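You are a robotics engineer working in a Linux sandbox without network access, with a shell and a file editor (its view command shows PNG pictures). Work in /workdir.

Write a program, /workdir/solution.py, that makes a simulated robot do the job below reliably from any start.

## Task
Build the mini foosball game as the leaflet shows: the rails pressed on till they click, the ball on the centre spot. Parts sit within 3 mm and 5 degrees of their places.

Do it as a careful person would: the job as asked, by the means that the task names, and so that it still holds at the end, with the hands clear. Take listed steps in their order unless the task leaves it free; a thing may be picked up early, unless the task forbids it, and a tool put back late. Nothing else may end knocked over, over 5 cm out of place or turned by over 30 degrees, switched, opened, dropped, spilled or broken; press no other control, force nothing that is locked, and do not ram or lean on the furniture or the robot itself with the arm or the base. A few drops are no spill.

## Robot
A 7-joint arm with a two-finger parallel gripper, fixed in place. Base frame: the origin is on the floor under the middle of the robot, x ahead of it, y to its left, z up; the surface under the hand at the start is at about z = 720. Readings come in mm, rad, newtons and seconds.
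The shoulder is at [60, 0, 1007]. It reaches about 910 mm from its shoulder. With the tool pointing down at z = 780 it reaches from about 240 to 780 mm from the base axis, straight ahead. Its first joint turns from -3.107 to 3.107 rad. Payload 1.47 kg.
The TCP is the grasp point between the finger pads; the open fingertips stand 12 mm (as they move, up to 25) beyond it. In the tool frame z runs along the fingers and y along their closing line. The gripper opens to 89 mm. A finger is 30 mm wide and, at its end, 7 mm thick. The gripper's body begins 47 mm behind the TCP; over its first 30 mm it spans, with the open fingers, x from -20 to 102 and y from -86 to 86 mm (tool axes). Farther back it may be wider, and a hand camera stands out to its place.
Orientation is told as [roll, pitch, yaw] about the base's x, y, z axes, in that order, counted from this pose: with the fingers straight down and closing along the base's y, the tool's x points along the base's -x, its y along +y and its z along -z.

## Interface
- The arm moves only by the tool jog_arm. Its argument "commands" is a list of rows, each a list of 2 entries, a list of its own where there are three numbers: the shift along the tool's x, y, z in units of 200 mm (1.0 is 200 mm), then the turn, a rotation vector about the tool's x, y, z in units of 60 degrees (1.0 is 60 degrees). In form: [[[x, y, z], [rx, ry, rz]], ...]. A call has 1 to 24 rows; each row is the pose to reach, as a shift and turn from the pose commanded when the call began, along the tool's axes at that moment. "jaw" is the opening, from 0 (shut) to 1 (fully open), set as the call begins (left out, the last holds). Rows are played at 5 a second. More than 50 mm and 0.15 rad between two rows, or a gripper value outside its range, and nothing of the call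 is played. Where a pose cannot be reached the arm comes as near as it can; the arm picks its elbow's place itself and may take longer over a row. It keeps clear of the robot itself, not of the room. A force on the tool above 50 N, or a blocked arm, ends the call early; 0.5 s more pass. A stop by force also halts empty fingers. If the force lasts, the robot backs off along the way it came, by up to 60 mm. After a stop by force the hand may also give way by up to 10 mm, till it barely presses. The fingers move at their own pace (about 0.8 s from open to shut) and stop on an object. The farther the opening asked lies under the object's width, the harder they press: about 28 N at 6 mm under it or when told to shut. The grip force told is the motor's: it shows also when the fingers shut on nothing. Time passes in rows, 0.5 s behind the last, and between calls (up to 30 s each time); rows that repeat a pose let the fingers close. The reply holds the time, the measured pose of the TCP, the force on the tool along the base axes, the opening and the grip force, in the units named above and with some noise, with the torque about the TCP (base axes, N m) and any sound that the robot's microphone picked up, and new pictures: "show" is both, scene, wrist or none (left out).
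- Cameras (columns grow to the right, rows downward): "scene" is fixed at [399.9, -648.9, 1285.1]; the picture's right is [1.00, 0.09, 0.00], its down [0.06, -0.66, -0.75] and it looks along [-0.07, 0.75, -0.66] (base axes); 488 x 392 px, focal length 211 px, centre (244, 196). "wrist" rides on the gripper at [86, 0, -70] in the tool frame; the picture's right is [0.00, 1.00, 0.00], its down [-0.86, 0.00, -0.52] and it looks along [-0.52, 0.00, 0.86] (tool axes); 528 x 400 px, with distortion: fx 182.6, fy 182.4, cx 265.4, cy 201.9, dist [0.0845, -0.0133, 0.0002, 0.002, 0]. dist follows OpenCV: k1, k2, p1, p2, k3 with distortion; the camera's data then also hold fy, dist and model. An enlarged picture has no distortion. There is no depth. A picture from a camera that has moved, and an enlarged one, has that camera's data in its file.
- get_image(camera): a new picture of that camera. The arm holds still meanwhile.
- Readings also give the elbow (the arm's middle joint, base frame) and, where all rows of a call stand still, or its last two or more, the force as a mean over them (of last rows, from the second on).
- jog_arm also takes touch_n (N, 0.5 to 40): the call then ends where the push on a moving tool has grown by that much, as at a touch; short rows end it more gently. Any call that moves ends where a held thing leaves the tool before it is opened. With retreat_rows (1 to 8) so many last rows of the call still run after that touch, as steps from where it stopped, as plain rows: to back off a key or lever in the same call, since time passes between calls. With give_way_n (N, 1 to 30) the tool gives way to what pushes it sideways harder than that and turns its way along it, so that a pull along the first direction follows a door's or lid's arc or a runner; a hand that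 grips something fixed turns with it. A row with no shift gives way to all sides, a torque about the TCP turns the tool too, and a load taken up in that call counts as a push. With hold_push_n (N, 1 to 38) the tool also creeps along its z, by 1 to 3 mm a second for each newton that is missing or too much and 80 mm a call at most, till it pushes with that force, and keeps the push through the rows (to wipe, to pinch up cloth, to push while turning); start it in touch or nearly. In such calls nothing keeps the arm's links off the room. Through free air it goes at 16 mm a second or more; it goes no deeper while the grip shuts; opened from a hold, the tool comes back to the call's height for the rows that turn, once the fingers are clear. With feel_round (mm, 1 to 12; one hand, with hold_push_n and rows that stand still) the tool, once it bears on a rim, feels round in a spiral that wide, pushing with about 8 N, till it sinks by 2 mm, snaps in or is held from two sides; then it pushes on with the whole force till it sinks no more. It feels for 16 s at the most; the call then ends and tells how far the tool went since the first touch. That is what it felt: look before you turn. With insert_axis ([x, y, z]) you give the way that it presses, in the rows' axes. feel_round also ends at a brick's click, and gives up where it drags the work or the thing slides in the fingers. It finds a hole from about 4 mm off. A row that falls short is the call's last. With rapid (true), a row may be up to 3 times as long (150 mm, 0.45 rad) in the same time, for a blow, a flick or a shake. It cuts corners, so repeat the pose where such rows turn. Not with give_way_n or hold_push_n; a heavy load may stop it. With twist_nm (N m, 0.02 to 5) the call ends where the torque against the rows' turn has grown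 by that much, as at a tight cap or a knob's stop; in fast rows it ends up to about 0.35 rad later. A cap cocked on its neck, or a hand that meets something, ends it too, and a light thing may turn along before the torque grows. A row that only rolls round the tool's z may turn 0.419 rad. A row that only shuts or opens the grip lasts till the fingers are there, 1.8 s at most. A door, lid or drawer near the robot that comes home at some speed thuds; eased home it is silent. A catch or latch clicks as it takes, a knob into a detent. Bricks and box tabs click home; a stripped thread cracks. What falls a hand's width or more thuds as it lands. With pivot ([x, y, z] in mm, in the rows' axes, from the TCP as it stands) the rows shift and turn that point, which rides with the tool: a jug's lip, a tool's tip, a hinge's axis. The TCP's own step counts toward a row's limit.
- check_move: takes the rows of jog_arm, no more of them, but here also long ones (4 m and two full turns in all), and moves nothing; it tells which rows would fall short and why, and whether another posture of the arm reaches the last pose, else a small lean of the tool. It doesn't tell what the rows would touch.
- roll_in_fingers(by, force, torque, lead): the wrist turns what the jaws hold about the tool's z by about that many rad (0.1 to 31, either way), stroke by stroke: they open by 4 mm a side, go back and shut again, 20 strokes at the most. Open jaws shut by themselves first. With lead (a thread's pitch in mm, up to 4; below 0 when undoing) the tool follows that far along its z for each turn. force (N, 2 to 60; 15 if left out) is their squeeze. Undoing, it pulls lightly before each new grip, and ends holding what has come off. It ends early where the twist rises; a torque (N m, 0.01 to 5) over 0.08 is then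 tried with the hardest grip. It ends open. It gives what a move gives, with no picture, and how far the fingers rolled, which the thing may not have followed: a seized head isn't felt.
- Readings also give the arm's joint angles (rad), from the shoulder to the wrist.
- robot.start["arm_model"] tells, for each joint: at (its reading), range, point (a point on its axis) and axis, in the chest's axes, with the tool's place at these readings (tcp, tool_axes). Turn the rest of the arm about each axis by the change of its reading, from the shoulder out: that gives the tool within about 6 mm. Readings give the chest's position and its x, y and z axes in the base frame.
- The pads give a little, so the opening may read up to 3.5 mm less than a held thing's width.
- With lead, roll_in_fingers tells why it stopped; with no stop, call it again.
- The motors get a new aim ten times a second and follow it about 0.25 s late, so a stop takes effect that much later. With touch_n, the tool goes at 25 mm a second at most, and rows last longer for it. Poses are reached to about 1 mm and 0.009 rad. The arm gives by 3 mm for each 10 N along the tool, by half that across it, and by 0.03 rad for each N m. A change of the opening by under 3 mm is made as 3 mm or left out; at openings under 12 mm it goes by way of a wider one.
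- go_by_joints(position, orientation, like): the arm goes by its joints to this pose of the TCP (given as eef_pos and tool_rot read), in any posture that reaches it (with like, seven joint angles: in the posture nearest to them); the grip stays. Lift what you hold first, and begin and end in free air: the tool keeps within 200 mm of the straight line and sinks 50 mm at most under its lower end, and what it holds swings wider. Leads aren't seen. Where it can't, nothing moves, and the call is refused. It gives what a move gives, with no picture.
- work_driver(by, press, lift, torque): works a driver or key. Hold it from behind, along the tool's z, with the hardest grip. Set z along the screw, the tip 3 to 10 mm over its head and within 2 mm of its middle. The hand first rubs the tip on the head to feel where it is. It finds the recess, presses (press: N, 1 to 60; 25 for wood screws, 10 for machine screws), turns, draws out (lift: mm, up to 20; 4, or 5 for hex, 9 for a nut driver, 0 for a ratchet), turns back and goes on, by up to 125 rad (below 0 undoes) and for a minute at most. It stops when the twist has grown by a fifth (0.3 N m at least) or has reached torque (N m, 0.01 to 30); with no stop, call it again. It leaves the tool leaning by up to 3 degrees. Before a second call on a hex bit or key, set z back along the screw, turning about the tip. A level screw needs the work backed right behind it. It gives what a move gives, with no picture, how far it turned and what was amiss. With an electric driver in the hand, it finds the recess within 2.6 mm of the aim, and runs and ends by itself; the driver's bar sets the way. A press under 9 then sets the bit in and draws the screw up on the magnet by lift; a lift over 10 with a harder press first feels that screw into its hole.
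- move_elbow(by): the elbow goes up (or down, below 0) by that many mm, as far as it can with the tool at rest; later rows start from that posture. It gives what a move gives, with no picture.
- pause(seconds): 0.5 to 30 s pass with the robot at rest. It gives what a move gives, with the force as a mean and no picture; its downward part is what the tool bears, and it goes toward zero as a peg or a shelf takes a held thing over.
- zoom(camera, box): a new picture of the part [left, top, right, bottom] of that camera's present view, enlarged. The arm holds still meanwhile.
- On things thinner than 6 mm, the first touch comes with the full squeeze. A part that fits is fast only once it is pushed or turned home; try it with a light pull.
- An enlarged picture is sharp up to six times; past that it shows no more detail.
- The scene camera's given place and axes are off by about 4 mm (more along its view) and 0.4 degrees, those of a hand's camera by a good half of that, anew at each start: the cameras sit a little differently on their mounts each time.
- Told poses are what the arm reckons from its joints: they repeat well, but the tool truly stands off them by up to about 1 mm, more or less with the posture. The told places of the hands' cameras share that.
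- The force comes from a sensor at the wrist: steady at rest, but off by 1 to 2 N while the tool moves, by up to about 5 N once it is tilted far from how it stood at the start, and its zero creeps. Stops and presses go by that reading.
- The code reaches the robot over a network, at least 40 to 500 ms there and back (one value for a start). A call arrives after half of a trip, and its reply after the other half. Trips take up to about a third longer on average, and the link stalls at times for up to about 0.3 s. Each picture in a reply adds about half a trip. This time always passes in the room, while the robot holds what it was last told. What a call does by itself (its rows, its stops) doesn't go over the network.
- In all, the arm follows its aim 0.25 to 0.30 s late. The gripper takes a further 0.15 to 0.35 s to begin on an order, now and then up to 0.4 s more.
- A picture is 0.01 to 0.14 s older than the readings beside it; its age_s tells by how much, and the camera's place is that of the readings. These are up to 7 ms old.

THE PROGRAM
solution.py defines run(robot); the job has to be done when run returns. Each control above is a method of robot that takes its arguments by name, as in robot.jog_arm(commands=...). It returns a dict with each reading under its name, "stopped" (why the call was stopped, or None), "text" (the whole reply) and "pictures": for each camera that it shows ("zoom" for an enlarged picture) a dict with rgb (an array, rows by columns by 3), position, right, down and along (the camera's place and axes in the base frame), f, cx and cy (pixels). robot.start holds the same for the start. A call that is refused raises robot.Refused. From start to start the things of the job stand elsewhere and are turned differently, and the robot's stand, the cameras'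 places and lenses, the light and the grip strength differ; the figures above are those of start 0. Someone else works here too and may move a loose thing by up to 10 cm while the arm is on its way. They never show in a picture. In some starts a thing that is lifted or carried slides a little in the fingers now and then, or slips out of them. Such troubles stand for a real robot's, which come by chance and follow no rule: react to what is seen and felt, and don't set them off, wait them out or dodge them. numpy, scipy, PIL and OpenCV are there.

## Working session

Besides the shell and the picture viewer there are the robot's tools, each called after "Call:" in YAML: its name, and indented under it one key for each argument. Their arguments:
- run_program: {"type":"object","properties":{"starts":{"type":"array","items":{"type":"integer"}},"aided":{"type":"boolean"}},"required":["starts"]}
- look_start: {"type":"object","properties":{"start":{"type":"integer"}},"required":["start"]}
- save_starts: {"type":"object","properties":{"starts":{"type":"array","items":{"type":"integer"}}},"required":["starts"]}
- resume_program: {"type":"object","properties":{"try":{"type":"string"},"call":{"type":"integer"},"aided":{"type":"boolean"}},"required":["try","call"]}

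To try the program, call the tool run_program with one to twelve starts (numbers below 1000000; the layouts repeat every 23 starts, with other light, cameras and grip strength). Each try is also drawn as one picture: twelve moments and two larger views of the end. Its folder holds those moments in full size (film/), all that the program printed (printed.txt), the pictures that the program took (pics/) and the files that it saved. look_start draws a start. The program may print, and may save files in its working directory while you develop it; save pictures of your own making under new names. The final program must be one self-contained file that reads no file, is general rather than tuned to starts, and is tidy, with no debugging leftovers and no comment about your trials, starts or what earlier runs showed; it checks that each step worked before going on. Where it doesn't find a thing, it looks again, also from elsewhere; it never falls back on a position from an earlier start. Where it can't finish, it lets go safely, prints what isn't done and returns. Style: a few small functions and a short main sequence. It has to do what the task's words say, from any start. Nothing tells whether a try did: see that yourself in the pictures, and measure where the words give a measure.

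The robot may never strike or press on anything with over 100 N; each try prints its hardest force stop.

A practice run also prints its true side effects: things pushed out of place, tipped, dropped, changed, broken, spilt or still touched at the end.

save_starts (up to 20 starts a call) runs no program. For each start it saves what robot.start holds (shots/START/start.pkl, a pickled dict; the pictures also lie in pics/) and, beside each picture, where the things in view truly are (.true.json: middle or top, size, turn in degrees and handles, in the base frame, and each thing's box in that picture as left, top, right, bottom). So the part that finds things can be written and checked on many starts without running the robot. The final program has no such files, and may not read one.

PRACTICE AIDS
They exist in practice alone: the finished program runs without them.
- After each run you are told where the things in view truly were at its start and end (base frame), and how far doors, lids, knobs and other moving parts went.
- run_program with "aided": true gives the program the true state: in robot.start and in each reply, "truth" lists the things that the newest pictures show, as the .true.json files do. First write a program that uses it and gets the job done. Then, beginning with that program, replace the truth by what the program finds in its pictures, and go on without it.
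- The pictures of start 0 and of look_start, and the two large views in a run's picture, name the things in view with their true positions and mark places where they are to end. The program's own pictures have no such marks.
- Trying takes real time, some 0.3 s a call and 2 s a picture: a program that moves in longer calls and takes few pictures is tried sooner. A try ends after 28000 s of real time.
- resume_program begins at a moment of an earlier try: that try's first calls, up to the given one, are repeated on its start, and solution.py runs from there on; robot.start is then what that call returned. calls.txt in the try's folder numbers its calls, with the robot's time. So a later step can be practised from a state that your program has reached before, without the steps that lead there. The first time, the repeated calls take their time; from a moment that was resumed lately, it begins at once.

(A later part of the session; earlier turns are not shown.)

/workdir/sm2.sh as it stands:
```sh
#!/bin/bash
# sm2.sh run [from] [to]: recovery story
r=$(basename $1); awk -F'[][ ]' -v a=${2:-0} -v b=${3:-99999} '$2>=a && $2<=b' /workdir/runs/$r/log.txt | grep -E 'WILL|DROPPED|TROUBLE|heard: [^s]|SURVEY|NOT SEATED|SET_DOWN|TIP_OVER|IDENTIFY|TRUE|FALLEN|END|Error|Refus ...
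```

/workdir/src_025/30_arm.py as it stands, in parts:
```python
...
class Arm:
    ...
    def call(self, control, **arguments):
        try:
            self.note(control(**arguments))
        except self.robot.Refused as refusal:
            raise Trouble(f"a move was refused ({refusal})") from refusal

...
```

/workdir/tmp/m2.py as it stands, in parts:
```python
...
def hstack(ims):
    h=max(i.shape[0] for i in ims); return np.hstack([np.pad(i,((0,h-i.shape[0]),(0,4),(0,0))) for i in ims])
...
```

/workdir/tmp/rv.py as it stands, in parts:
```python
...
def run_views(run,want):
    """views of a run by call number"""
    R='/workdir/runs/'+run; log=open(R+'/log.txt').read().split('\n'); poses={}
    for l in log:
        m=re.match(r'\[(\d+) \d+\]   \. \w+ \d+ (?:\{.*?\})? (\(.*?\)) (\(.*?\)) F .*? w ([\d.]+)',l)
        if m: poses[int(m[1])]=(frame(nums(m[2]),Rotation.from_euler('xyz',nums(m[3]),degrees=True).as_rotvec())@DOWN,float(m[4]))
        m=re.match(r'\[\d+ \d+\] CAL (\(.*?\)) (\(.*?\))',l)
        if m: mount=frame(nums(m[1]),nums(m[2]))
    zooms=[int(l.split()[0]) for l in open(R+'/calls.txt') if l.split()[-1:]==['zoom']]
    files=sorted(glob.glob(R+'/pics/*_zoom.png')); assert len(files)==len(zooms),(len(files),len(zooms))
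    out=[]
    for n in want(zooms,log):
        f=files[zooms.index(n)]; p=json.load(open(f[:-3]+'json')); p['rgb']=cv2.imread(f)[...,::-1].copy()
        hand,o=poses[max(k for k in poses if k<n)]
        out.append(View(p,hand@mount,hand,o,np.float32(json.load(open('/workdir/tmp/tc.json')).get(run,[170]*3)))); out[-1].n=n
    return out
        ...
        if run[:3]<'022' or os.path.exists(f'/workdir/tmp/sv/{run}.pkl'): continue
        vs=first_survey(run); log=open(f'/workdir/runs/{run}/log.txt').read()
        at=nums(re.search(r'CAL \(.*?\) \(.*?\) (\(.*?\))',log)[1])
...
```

```bash
cd /workdir && cat > tmp/pic.py <<'E'
# pic.py run:call[,call] ... -> sheet of the program's pictures at (or just before) these calls
import sys,glob,cv2,numpy as np
ims=[]; scale=float(sys.argv[1])
for a in sys.argv[2:]:
    run,calls=a.split(':'); R=glob.glob(f'/workdir/runs/{run}')[0]
    zooms=[int(l.split()[0]) for l in open(R+'/calls.txt') if l.split()[-1:]==['zoom']]; files=sorted(glob.glob(R+'/pics/*_zoom.png'))
    for n in calls.split(','):
        k=max(i for i,z in enumerate(zooms) if z<=int(n)); im=cv2.resize(cv2.imread(files[k]),None,fx=scale,fy=scale,interpolation=cv2.INTER_AREA)
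        cv2.putText(im,f'{run[-3:]}:{zooms[k]}',(3,14),0,.5,(255,0,255),2); ims.append(im)
c=max(1,int(1620//max(i.shape[1] for i in ims))); h=max(i.shape[0] for i in ims); w=max(i.shape[1] for i in ims)
ims=[np.pad(i,((0,h-i.shape[0]),(0,w-i.shape[1]),(0,0))) for i in ims]; c=min(c,len(ims)); ims+=[ims[0]*0]*(-len(ims)%c)
cv2.imwrite('/workdir/tmp/o.png',np.vstack([np.hstack(ims[i:i+c]) for i in range(0,len(ims),c)]))
E
W=150 ./sm2.sh 025_start119 440 | grep -v "TRUE\|FALLEN" | head -14;  for s in 111 116; do echo "== $s"; W=170 ./sm2.sh 025_start$s | head -12; done; python3 tmp/pic.py 0.75 025_start112:395,392,389 025_start119:289,286,283,640,637
```

```text
[444 1163] IDENTIFY corner post 3 (500.5 80.1 732.1)(1.00 0 0)
[454 1196] SET_DOWN corner post done
[464 1224] IDENTIFY corner post 1 (636.1 151.5 755.6)(1.00 0 0)
[479 1270] SET_DOWN corner post done
[487 1290] IDENTIFY corner post 1 (636.8 111.1 744.0)(0 0 1.00)
[522 1349] WILL TILT
[523 1351] (551.5 112.0 905.7) heard: thud
[523 1351] DROPPED
[525 1354] short
[548 1416] IDENTIFY side wall 3 (517.1 100.8 723.5)(0 -1.00 -0.01)
[551 1431] TROUBLE in grasp the hand met something
[576 1496] IDENTIFY side wall 1 (517.1 100.6 723.3)(0 1.00 0)
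[581 1521] TROUBLE in grasp the hand met something
[606 1586] IDENTIFY side wall 3 (517.0 100.7 723.2)(0 1.00 0)
== 111
[47 102] SURVEY missing []
[55 156] WILL DROP [3, 4, 11, 13, 16]
[136 329] DROPPED
[151 359] FALLEN corner post 0.10(544 426 733)(1.0 0 -0.1) 0.10(479 14 786)(-0.7 -0.4 -0.6) 0.09(549 426 753)(0.9 0 -0.4) 0.09(342 104 795)(0.8 0.1 -0.5)
[180 465] IDENTIFY corner post 3
[180 465] TRUE (610 410 732)y165t90 (389 278 770)y-141t0 (340 616 770)y129t0 (205 507 770)y-141t0
[212 529] SURVEY missing ['corner post']
[212 529] FALLEN corner post 0.15(576 397 774)(0.6 -0.7 -0.5) 0.10(541 429 731)(1.0 0 0) 0.10(903 146 783)(0.4 -0.7 -0.6) 0.04(939 155 751)(0.9 -0.1 -0.4)
[241 652] IDENTIFY corner post 3
[241 652] TRUE (610 410 732)y165t90 (389 278 770)y-141t0 (340 616 770)y129t0 (205 507 770)y-141t0
[274 721] SURVEY missing ['corner post']
[274 721] FALLEN corner post 0.17(812 -9 752)(1.0 0.1 -0.1) 0.13(573 407 756)(0.9 -0.1 -0.4) 0.11(831 -16 729)(1.0 0.1 0.1) 0.11(548 423 737)(1.0 0 -0.1)
== 116
[47 92] SURVEY missing ['short rail']
[54 139] WILL DROP [0, 5, 6, 9, 14, 16]
[56 144] DROPPED
[71 174] FALLEN corner post 0.10(220 579 737)(1.0 0.1 -0.1) 0.10(217 582 734)(0.9 0.1 0.4) 0.10(220 579 737)(1.0 0.1 -0.1) 0.09(260 531 785)(0.1 0.8 -0.6)
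[101 276] IDENTIFY corner post 3
[101 276] TRUE (309 397 762)y-24t0 (410 193 762)y78t0 (160 495 762)y-126t0 (252 553 735)y50t86
[132 335] TROUBLE in grasp it is not where it was
[149 368] FALLEN corner post 0.41(161 496 720)(0 0 1.0) 0.39(161 496 720)(0 0 1.0) 0.39(161 496 720)(0 0 1.0) 0.17(285 528 732)(1.0 0 0)
[159 408] IDENTIFY corner post 3 (160.8 496.3 720.2)(-0.01 0.01 1.00)
[159 408] TRUE (309 397 762)y-24t0 (302 563 770)y139t0 (160 495 762)y-126t0 (252 553 735)y50t86
[243 551] SURVEY missing ['blue goal wall', 'corner post']
[243 551] FALLEN corner post 0.21(898 82 850)(0.7 -0.3 -0.7) 0.18(911 101 854)(0.7 0.1 -0.7) 0.16(285 525 730)(1.0 -0.1 0.1) 0.15(285 525 733)(1.0 -0.1 0)
```

View /workdir/tmp/o.png

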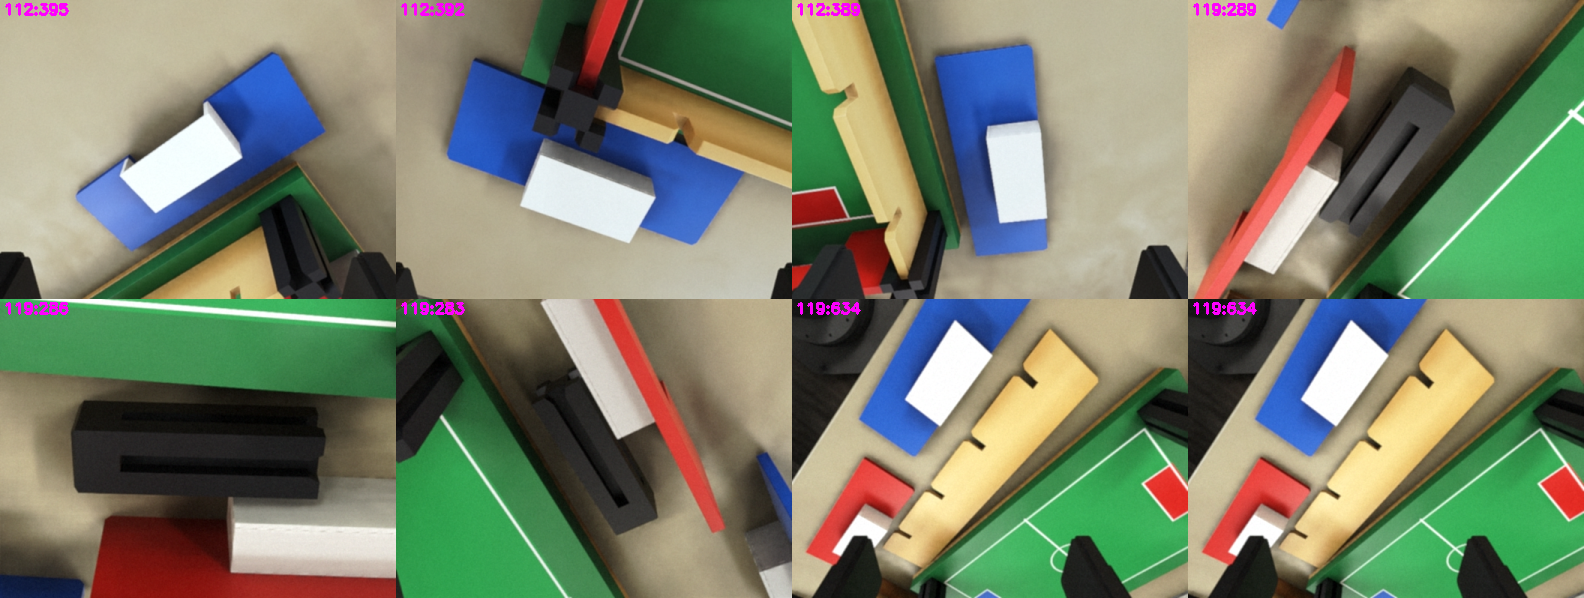

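```bash
cd /workdir
grep -n " measure corner" runs/025_start111/log.txt | sed -n '/^[0-9]*:\[1[5-8]/p' | cut -c1-110 | head -8;  grep -n " measure corner" runs/025_start116/log.txt | awk -F'[][ ]' '$2>70 && $2<102 || $2>243 && $2<275' | cut -c1-110 | head -12; python3 tmp/pic.py 0.75 025_start111:141,144,149,156,159,161 025_start116:62,66,69,76,78,81
```

```text
187:[161 401]  measure corner post 0.1 (627.4 404.6 731.2) (1.00 -0.00 0.00)
188:[161 401]  measure corner post 0.1 (627.5 404.5 731.2) (1.00 -0.00 0.00)
198:[171 435]  measure corner post -0.0 (470.5 17.5 783.8) (-0.83 -0.14 -0.54)
200:[171 435]  measure corner post -0.01 (469.9 17.6 783.1) (-0.83 -0.12 -0.55)
208:[180 465]  measure corner post 0.04 (548.5 426.3 752.4) (0.93 0.01 -0.37)
210:[180 465]  measure corner post 0.04 (549.0 426.1 751.4) (0.93 0.01 -0.36)
93:[81 216]  measure corner post 0.18 (159.7 495.6 802.4) (0.03 0.02 -1.00)
95:[81 216]  measure corner post 0.14 (161.7 496.5 803.2) (-0.00 0.00 -1.00)
104:[91 246]  measure corner post 0.11 (220.2 580.6 737.9) (1.00 0.00 -0.07)
106:[91 246]  measure corner post 0.11 (220.2 580.6 737.9) (1.00 0.00 -0.07)
117:[101 276]  measure corner post 0.08 (265.3 527.1 766.7) (0.89 0.12 -0.45)
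119:[101 276]  measure corner post 0.08 (265.3 527.0 767.2) (0.88 0.11 -0.46)
295:[253 611]  measure corner post 0.02 (893.2 84.8 840.1) (0.40 -0.69 -0.60)
297:[253 611]  measure corner post 0.03 (893.7 85.3 840.1) (0.42 -0.65 -0.63)
308:[265 646]  measure corner post 0.04 (904.2 107.0 852.0) (0.68 -0.01 -0.73)
310:[265 646]  measure corner post 0.04 (903.7 107.3 851.5) (0.69 -0.01 -0.72)
319:[274 673]  measure corner post 0.15 (284.9 526.0 732.1) (1.00 0.01 0.07)
320:[274 673]  measure corner post 0.15 (284.8 525.9 732.1) (1.00 0.01 0.07)
```

View /workdir/tmp/o.png

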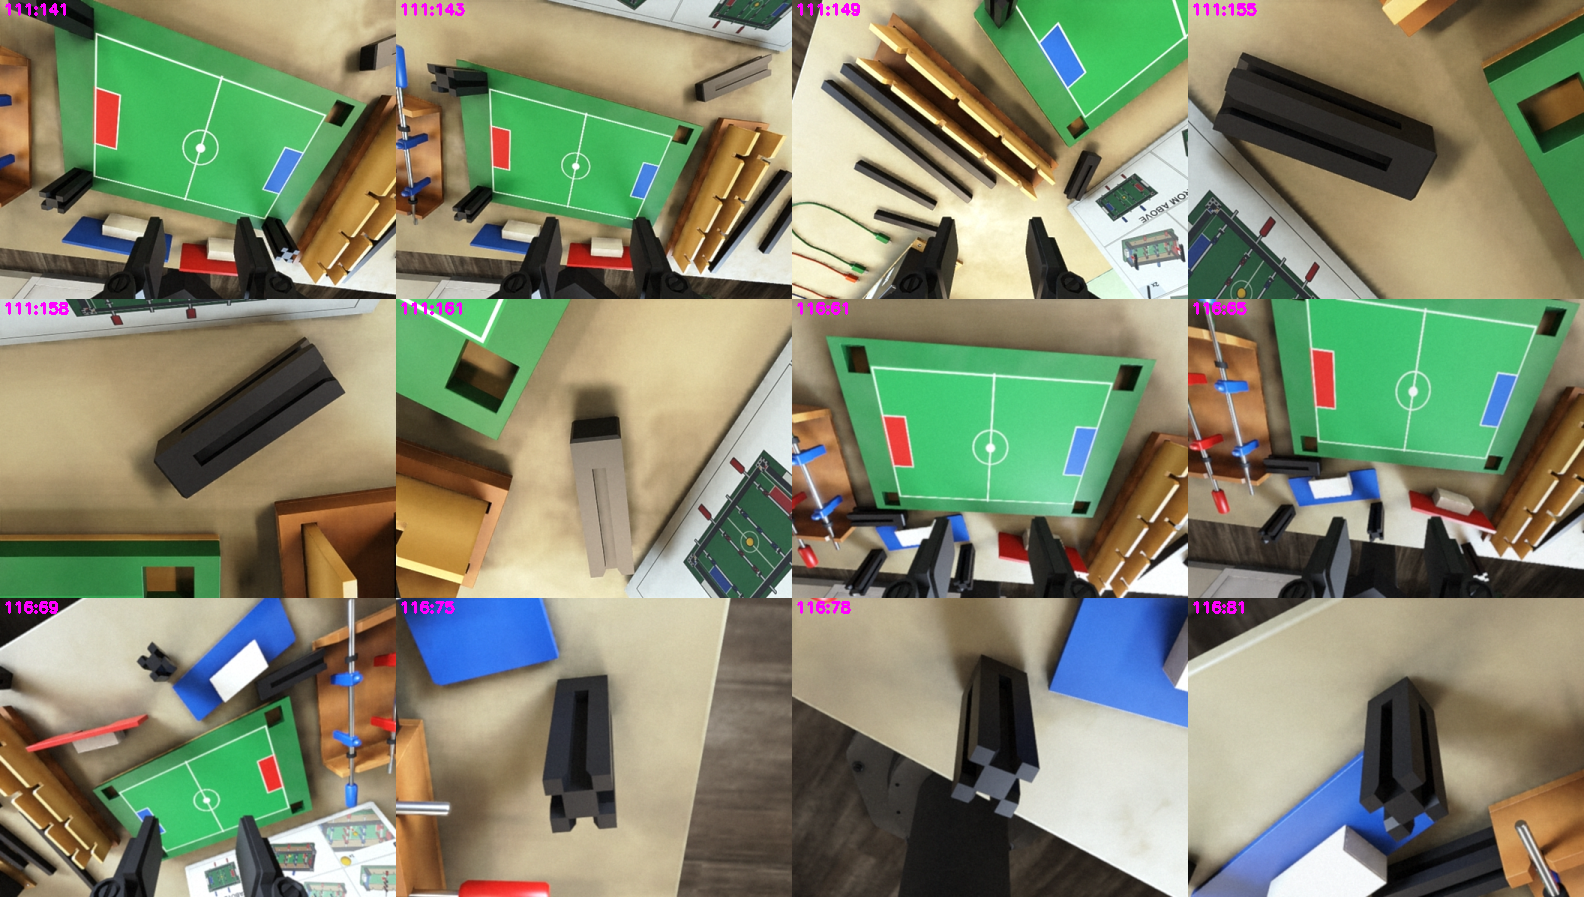

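```bash
cd /workdir && ls && cat build.sh && wc -l src/*.py dbg/*.py && cat src/10_head.py src/20_shapes.py
```

```text
__pycache__
build.sh
dbg
ed.py
fits.pkl
lg.sh
log.txt
pics
runs
shots
sm.sh
sm2.sh
solution.py
src
src_019
src_023
src_024b
src_025
start0
tmp
tr.sh
#!/bin/bash
cd /workdir; cat src/[0-9]*.py "$@" > solution.py; python3 -m py_compile solution.py
  107 src/10_head.py
  233 src/20_shapes.py
  169 src/30_arm.py
  138 src/40_see.py
   84 src/45_fit.py
  141 src/50_find.py
  154 src/60_world.py
  241 src/70_hand.py
   92 src/90_run.py
   24 dbg/collect.py
   41 dbg/drop.py
   67 dbg/log.py
   22 dbg/noise.py
    1 dbg/odds.py
   15 dbg/rodlook.py
   17 dbg/z.py
 1546 total
"""Builds the mini foosball game. Lengths are in mm, poses are 4x4 matrices.

The hand camera is calibrated on the board. Parts are found by their colours in several views,
and measured, on the table and in the fingers, by fitting their edges to enlarged pictures.
"""
import re
from collections import namedtuple
from contextlib import suppress
from itertools import product

import cv2
import numpy as np
from numpy.linalg import inv, norm
from scipy.optimize import least_squares
from scipy.spatial.transform import Rotation

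PI = np.pi
TABLE = 720.0
LEAFLET_FOOT, LEAFLET_SLOPE, LEAFLET_HALF = 120, 0.45, 330
UP = np.array([0.0, 0.0, 1.0])


class Trouble(Exception):
    """A step did not work."""


# ---------------------------------------------------------------- geometry

def frame(at=(0, 0, 0), turn=(0, 0, 0)):
    pose = np.eye(4)
    pose[:3, :3] = Rotation.from_rotvec(turn).as_matrix()
    pose[:3, 3] = at
    return pose


def turned(yaw, at=(0, 0, 0)):
    return frame(at, (0, 0, yaw))


def raised(pose, by):
    return frame((0, 0, by)) @ pose


def put(pose, points):
    return np.asarray(points, float) @ pose[:3, :3].T + pose[:3, 3]


def twist(start, end):
    """Shift and rotation vector from one pose to another, along the axes of the first."""
    step = inv(start) @ end
    return np.r_[step[:3, 3], Rotation.from_matrix(step[:3, :3]).as_rotvec()]


def gap(one, other):
    return norm(one[:3, 3] - other[:3, 3])


def unit(vectors):
    return vectors / (norm(vectors, axis=-1, keepdims=True) + 1e-9)


def heading(vector):
    return np.arctan2(vector[1], vector[0])


def level(pose):
    """The upright axes at a pose."""
    return turned(heading(pose[:3, 0]), pose[:3, 3])


def wrapped(angle):
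    return (angle + PI) % (2 * PI) - PI


def spaced(low, high, step):
    """The middles of equal pieces, each at most a step long."""
    count = max(1, int(np.ceil((high - low) / step)))
    return low + (np.arange(count) + 0.5) * (high - low) / count


def lattice(*axes):
    return np.stack(np.meshgrid(*axes, indexing="ij"), -1).reshape(-1, len(axes))


def box(x, y, z):
    """A box as its two corners. A single number stands for that much to both sides."""
    return np.array([sorted(side) if np.ndim(side) else (-side, side) for side in (x, y, z)], float).T


def vertices(boxes):
    return np.where(lattice(*[(0, 1)] * 3), boxes[:, 1:], boxes[:, :1])


def distance(points, boxes):
    """From each point to the nearest box; negative inside."""
    beyond = np.maximum(boxes[:, 0] - points[:, None], points[:, None] - boxes[:, 1])
    return (norm(np.maximum(beyond, 0), axis=2) + np.minimum(beyond.max(2), 0)).min(1)


def hidden(eye, points, boxes, grow):
    """Which points lie behind a box, seen from the eye."""
    rays = (points - eye + 1e-9)[:, None]
    one, other = (boxes[:, 0] - grow - eye) / rays, (boxes[:, 1] + grow - eye) / rays
    enter, leave = np.minimum(one, other).max(2), np.maximum(one, other).min(2)
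    return ((enter < leave) & (enter < 1) & (leave > 0)).any(1)


# ---------------------------------------------------------------- the parts

def segment(start, end):
    """Rows of (point, direction) along a line."""
    start, end = np.array(start, float), np.array(end, float)
    length = norm(end - start)
    shares = spaced(0, 1, 0.4 / length ** 0.45)[:, None]
    return np.c_[start + shares * (end - start), np.tile((end - start) / length, (len(shares), 1))]


def circle(centre, radius, axis, count=24):
    one = unit(np.cross(axis, (0.3, 0.5, 0.1)))
    angles = spaced(0, 2 * PI, 2 * PI / count)[:, None]
    spokes = np.cos(angles) * one + np.sin(angles) * np.cross(axis, one)
    return np.c_[centre + radius * spokes, np.cross(axis, spokes)]


def prism(rim, axis, half):
    """The edges of a flat outline drawn out along an axis."""
    loops = [np.insert(np.array(rim, float), axis, end, 1) for end in (-half, half)]
    sides = [ends for loop in loops for ends in zip(loop, np.roll(loop, 1, 0))]
    return np.vstack([segment(*ends) for ends in (*zip(*loops), *sides)])


def creases(boxes):
    """The edges of a union of boxes, without the seams between flush faces."""
    found = []
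    for solid, axis, (i, j) in product(boxes, range(3), product((0, 1), repeat=2)):
        across = np.roll(np.eye(3), -axis, 0)[1:]
        corner = solid[i] * across[0] + solid[j] * across[1]
        rows = segment(*(corner + np.eye(3)[axis] * solid[end] for end in (0, 1)))
        filled = sum(distance(rows[:, :3] + 0.2 * np.dot(signs, across), boxes) < 0
                     for signs in product((-1, 1), repeat=2))
        found.append(rows[filled % 2 == 1])
    return np.vstack(found)


def lathe(profile, axis=0):
    """Points on a turned body, from pairs of (place along the axis, radius)."""
    return np.vstack([circle(np.eye(3)[axis] * at, radius, np.eye(3)[axis], 20)[:, :3] for at, radius in profile])


def rounded(solid, radius):
    """Points on a box with rounded edges."""
    ways = unit(lattice(*[(0, 1)] * 3)[1:])
    return np.vstack([np.where(signs, solid[1] + radius * (ways - 1), solid[0] - radius * (ways - 1))
                      for signs in product((0, 1), repeat=3)])


Hold = namedtuple("Hold", "tip width turn flips", defaults=[(0, 0, 0), (0, PI)])
Hold.__doc__ = """Where the fingertips take a part, its width there, and the ways round for the hand.
In the turned axes the fingers close along y and come from z."""
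SIDES = [(PI / 2, 0, 0), (-PI / 2, 0, 0)]


class Shape:
    """A kind of part. Its x runs along it and its z is up in the game.

    solids: (colour, box) pairs; edges: those of the solids if none are given;
    turns: in how many turns about z it is the same; alike: turns about its middle that look much the same;
    rests: the ways it is laid out, as (height over the table, pitch); least: the rating from which it counts as found;
    holds: for building it in; entry: how high over its place it meets its guides; tight: it goes between two posts;
    spares and stages: further holds for when it has fallen, and where it is then set down, as (place, yaw, roll).
    """

    def __init__(self, name, solids, edges=None, turns=1, alike=(), middle=0, rests=((0, 0),), least=0.15,
                 holds=(), entry=68, tight=False, spares=(), stages=()):
        self.name, self.least, self.entry, self.tight = name, least, entry, tight
        self.holds, self.spares, self.middle = holds, spares, frame(middle * UP)
        self.stages = [turned(yaw, at) @ frame(turn=(roll, 0, 0)) @ inv(self.middle) for at, yaw, roll in stages]
        self.rests = [frame((0, 0, TABLE + height), (0, pitch, 0)) for height, pitch in rests]
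        self.alike = [frame(middle * UP, turn) @ frame(-middle * UP) for turn in ((0, 0, 0), *alike)]
        self.twins = [turned(2 * PI * k / turns) for k in range(turns)]
        self.solids, self.boxes = solids, np.array([solid for _, solid in solids])
        self.edges = creases(self.boxes) if edges is None else edges
        self.size = norm(self.edges[:, :3], axis=1).max()
        self.corners = lattice(*np.c_[self.edges[:, :3].min(0), self.edges[:, :3].max(0)])
        self.filling = np.vstack([lattice(*(spaced(*side, 9) for side in solid.T)) for solid in self.boxes])
        self.points, self.probes = np.vstack([self.edges[:, :3], self.filling]), self.make_probes()

    def make_probes(self):
        """Rows of (point, weight) for each colour: just inside it, and just beside it."""
        random, probes = np.random.default_rng(0), {}
        ways = np.tile(np.vstack([np.eye(3)[:2], -np.eye(3)[:2]] * 3 + [UP, -UP]), (3, 1))
        for colour in sorted({colour for colour, _ in self.solids if colour}):
            own = np.array([solid for name, solid in self.solids if name == colour])
            sizes, rows = np.prod(own[:, 1] - own[:, 0], axis=1), []
            for way, (low, high) in zip(ways, own[random.choice(len(own), len(ways), p=sizes / sizes.sum())]):
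                ray = low + random.uniform(0.25, 0.75, 3) * (high - low) + np.arange(-3, 400)[:, None] * way
                gaps = distance(ray, own)
                out = np.argmax(gaps > 8)
                rows += [(*ray[np.flatnonzero(gaps[:out] < 0)[-1] - 2], 1), (*ray[out], -1)]
            probes[colour] = np.array(rows) / (1, 1, 1, len(ways))
        return probes

    def play(self, shift):
        """How far the part may be off in all six ways, if its middle is off by the shift."""
        extent = np.ptp(self.corners, axis=0)
        return np.r_[[shift] * 3, np.minimum(0.25, 1.5 * shift / np.maximum(np.roll(extent, 1), np.roll(extent, 2)))]

    def outline(self, eye):
        return self.edges[~hidden(eye, self.edges[:, :3], self.boxes, -0.1)]


class Rounded(Shape):
    """A part without sharp edges, made of (colour, points on a convex body) pairs."""

    def __init__(self, name, bodies, **features):
        self.bodies = [points for _, points in bodies]
        margins = [min(np.sort(np.ptp(points, axis=0))[:2] * (0.3, 0.15)) for points in self.bodies]
        cores = [(colour, np.array([points.min(0) + margin, points.max(0) - margin]))
                 for (colour, points), margin in zip(bodies, margins)]
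        super().__init__(name, cores, **features)

    def outline(self, eye):
        rows = []
        for points in self.bodies:
            ahead = unit(points.mean(0) - eye)
            one = unit(np.cross(ahead, (0.3, 0.5, 0.1)))
            rays = (points - eye) @ np.c_[one, np.cross(ahead, one), ahead]
            loop = points[cv2.convexHull(np.float32(rays[:, :2] / rays[:, 2:]), returnPoints=False).ravel()]
            rows += [segment(*ends) for ends in zip(loop, np.roll(loop, 1, 0))]
        rows = np.vstack(rows)
        return rows[~hidden(eye, rows[:, :3], self.boxes, 0)]


def make_board():
    lines = [((-130, y), (130, y)) for y in (-80.7, 80.7)] + [((x, -78), (x, 78)) for x in (-132, 132)]
    for side in (-1, 1):
        lines += [((0, side * 26), (0, side * 78)), ((side * 105.1, -30), (side * 105.1, 30))]
        lines += [((side * 107, y), (side * 130, y)) for y in (-32.5, 32.5)]
    marks = [circle((0, 0, 0.6), radius, UP, 36) for radius in (21.4, 23.6, 6.3)]
    for (start, end), side in product(lines, (-1.1, 1.1)):
        aside = side * unit(np.cross(UP, (*np.subtract(end, start), 0))) + 0.6 * UP
        marks.append(segment(aside + (*start, 0), aside + (*end, 0)))
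    solids = [(None, box(172, 105, (-24, -16))), ("green", box(134.7, 105, (-16, 0)))]
    for side in (-1, 1):
        solids += [("green", box((side * 159.3, side * 172), 105, (-16, 0))),
                   ("green", box((side * 134.7, side * 159.3), 74.7, (-16, 0)))]
        solids += [("green", box((side * 134.7, side * 159.3), (y * 99.3, y * 105), (-16, 0))) for y in (-1, 1)]
    edges = np.vstack([creases(np.array([solid for _, solid in solids])), *marks])
    solids += [(colour, box((side * 107, side * 130), 31, (-1, 0))) for side, colour in ((-1, "red"), (1, "blue"))]
    return Shape("board", solids, edges, rests=[(24, 0)])


def make_post():
    solids = [box(12, 12, (0, 16)), box(6, 6, (16, 84))]
    for x, y in product((-1, 1), repeat=2):
        solids += [box((x * gap, x * 12), (y * gap, y * 12), z) for gap, z in ((3.3, (16, 80)), (5.3, (80, 84)))]
    edges = creases(np.array(solids))
    yaws = (PI / 8, PI / 4, -PI / 8)
    return Shape("corner post", [("black", solid) for solid in solids], edges[abs(edges[:, 2] - 81.9) > 2], turns=4,
                 alike=[*np.outer(yaws, UP), *(turned(yaw / 2)[:3, 0] * PI for yaw in (0, *yaws))], middle=42,
                 least=0.16, holds=[Hold((0, 0, 52), 24)], entry=16, spares=[Hold((-10, 0, 56), 24, (0, PI / 2, 0))],
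                 stages=[((0, 0, 66), 0, 0), ((0, 0, 66), PI / 4, 0), *product([(0, 0, 36)], ACROSS, [PI / 2])])


def flat_holds(places, depth, middle, width):
    """Holds across the height of a part that lies on either side; the fingertips reach that far under its middle."""
    return [Hold((x, depth * np.sign(turn[0]), middle), width, turn) for x in places for turn in SIDES]


def make_side_wall():
    solids = [box(140.5, 3, (0, 40))]
    for gap, z in ((3.5, (40, 56)), (6, (56, 60))):
        ends = [-140.5, *(x + side * gap for x in NOTCHES for side in (-1, 1)), 140.5]
        solids += [box(x, 3, z) for x in zip(ends[::2], ends[1::2])]
    notch = ((-6, 60), (-3.5, 56), (-3.5, 40), (3.5, 40), (3.5, 56), (6, 60))
    rim = [(-140.5, 0), (-140.5, 60), *((at + x, z) for at in NOTCHES for x, z in notch), (140.5, 60), (140.5, 0)]
    return Shape("side wall", [("wood", solid) for solid in solids], prism(rim, 1, 3), turns=2, alike=[(PI, 0, 0)],
                 middle=30, rests=[(4, 0)], least=0.12, tight=True,
                 holds=[Hold((x, 0, 34), 6, flips=[PI]) for x in (10, 80, -60)],
                 spares=flat_holds((0, 60, -60), 1.5, 30, 60), stages=ON_POSTS)


def make_goal_wall(colour):
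    solids = [box(80.5, 3, (31, 60)), box((-80.5, -30), 3, (0, 31)), box((30, 80.5), 3, (0, 31))]
    net = [box(33, (3, 24), (31, 34)), box(33, (21, 24), (0, 31))]
    net += [box((side * 30, side * 33), (3, 21), (0, 31)) for side in (-1, 1)]
    return Shape(f"{colour} goal wall", [(colour, solid) for solid in solids] + [(None, solid) for solid in net],
                 alike=PI * np.eye(3), middle=30, holds=[Hold((0, 0, 38), 6)], tight=True,
                 spares=flat_holds((-52, 52), 1.5, 30, 60), stages=ON_POSTS)


def make_rod(colour, players):
    player = [rounded(box(7, 5, (-14, 7.7)), 2.2), rounded(box(6, 3, (-38, -14)), 1),
              lathe([(7.8, 3), (10.3, 4.6), (12.3, 4.6), (15.3, 2.5)], 2)]
    bodies = [(colour, points + (x, 0, 0)) for x in players for points in player]
    bodies += [(None, lathe([(side * 59, 6), (side * 65, 6)])) for side in (-1, 1)]
    bodies += [(None, lathe([(-114.6, 3), (115, 3)])), (colour, lathe([(115, 6), (117.7, 8), (155.6, 8), (158.3, 6)]))]
    places = np.clip(sorted(players, key=lambda x: abs(x - 20)), -42, 42)
    return Rounded(f"{colour} {len(players)}-player rod", bodies, alike=[(k * PI / 6, 0, 0) for k in range(1, 12)],
                   rests=[(49, 0), (38, 0), *product((47, 55), (-0.3, -0.15, 0.15, 0.3))], least=0.2,
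                   holds=[Hold((x, 0, -12), 10) for x in places], entry=22, spares=flat_holds(places, 1.5, -11.3, 53.3),
                   stages=product([(x, 0, 67) for x in NOTCHES], ACROSS, (0, *ACROSS)))


def make_rail(name, half):
    rim = [(3.3, 8.3), (3.3, 0), (6.3, 0), (7, 0.7), (7, 15.3), (6.3, 16)]
    solids = [box(half - 0.7, y, z) for y, z in ((6.3, (8.3, 16)), ((3.3, 7), (0.7, 15.3)), ((-7, -3.3), (0.7, 15.3)))]
    spares = [hold for x in (0, 45, -45)
              for hold in (*flat_holds([x], 4.5, 8, 16), Hold((x, 0, 13.5), 14, (PI, 0, 0)), Hold((x, 0, 2.5), 14))]
    return Shape(name, [("black", solid) for solid in solids],
                 prism(rim + [(-y, z) for y, z in rim[::-1]], 0, half - 0.35), turns=2,
                 alike=[(k * PI / 4, 0, 0) for k in range(1, 8)], middle=8, least=0.25,
                 holds=[Hold((half - 86, 0, 2.5), 14, flips=[PI])], entry=16, tight=True, spares=spares,
                 stages=product([(x, -200, 8) for x in (-15, 15)], [0], (0, PI / 2, PI)))


NOTCHES, ACROSS = (-105, -35, 35, 105), (-PI / 2, PI / 2)
ON_POSTS = list(product([(-147, 0, 95), (147, 0, 95)], ACROSS, ACROSS))
BOARD, POST, SIDE_WALL = make_board(), make_post(), make_side_wall()
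RED_WALL, BLUE_WALL = make_goal_wall("red"), make_goal_wall("blue")
RED_TWO, RED_THREE = make_rod("red", (-40, 40)), make_rod("red", (-48, 0, 48))
BLUE_TWO, BLUE_THREE = make_rod("blue", (-40, 40)), make_rod("blue", (-48, 0, 48))
LONG_RAIL, SHORT_RAIL = make_rail("long rail", 134), make_rail("short rail", 74)
SPHERE = lathe([(10 * np.cos(angle), 10 * np.sin(angle)) for angle in spaced(0, PI, 0.2)], 2)
BALL = Rounded("ball", [("yellow", SPHERE)], turns=12, rests=[(14, 0), (10, 0), (34, 0)], holds=[Hold((0, 0, -5), 20)],
               entry=8)
WALLS, RAILS = (SIDE_WALL, RED_WALL, BLUE_WALL), (LONG_RAIL, SHORT_RAIL)
RODS = (RED_THREE, BLUE_THREE, RED_TWO, BLUE_TWO)

STEPS = [(shape, turned(yaw, at)) for shape, yaw, at in [
    *((POST, 0, (x, y, -16)) for x, y in product((-147, 147), (-87, 87))),
    (SIDE_WALL, 0, (0, -87, 0)), (SIDE_WALL, 0, (0, 87, 0)),
    (RED_WALL, PI / 2, (-147, 0, 0)), (BLUE_WALL, -PI / 2, (147, 0, 0)),
    (RED_TWO, -PI / 2, (-105, 0, 43)), (RED_THREE, -PI / 2, (35, 0, 43)),
    (BLUE_THREE, PI / 2, (-35, 0, 43)), (BLUE_TWO, PI / 2, (105, 0, 43)),
    (LONG_RAIL, 0, (0, -87, 52)), (LONG_RAIL, 0, (0, 87, 52)),
    (SHORT_RAIL, PI / 2, (-147, 0, 52)), (SHORT_RAIL, PI / 2, (147, 0, 52)),
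    (BALL, 0, (0, 0, 10.3))]]
```

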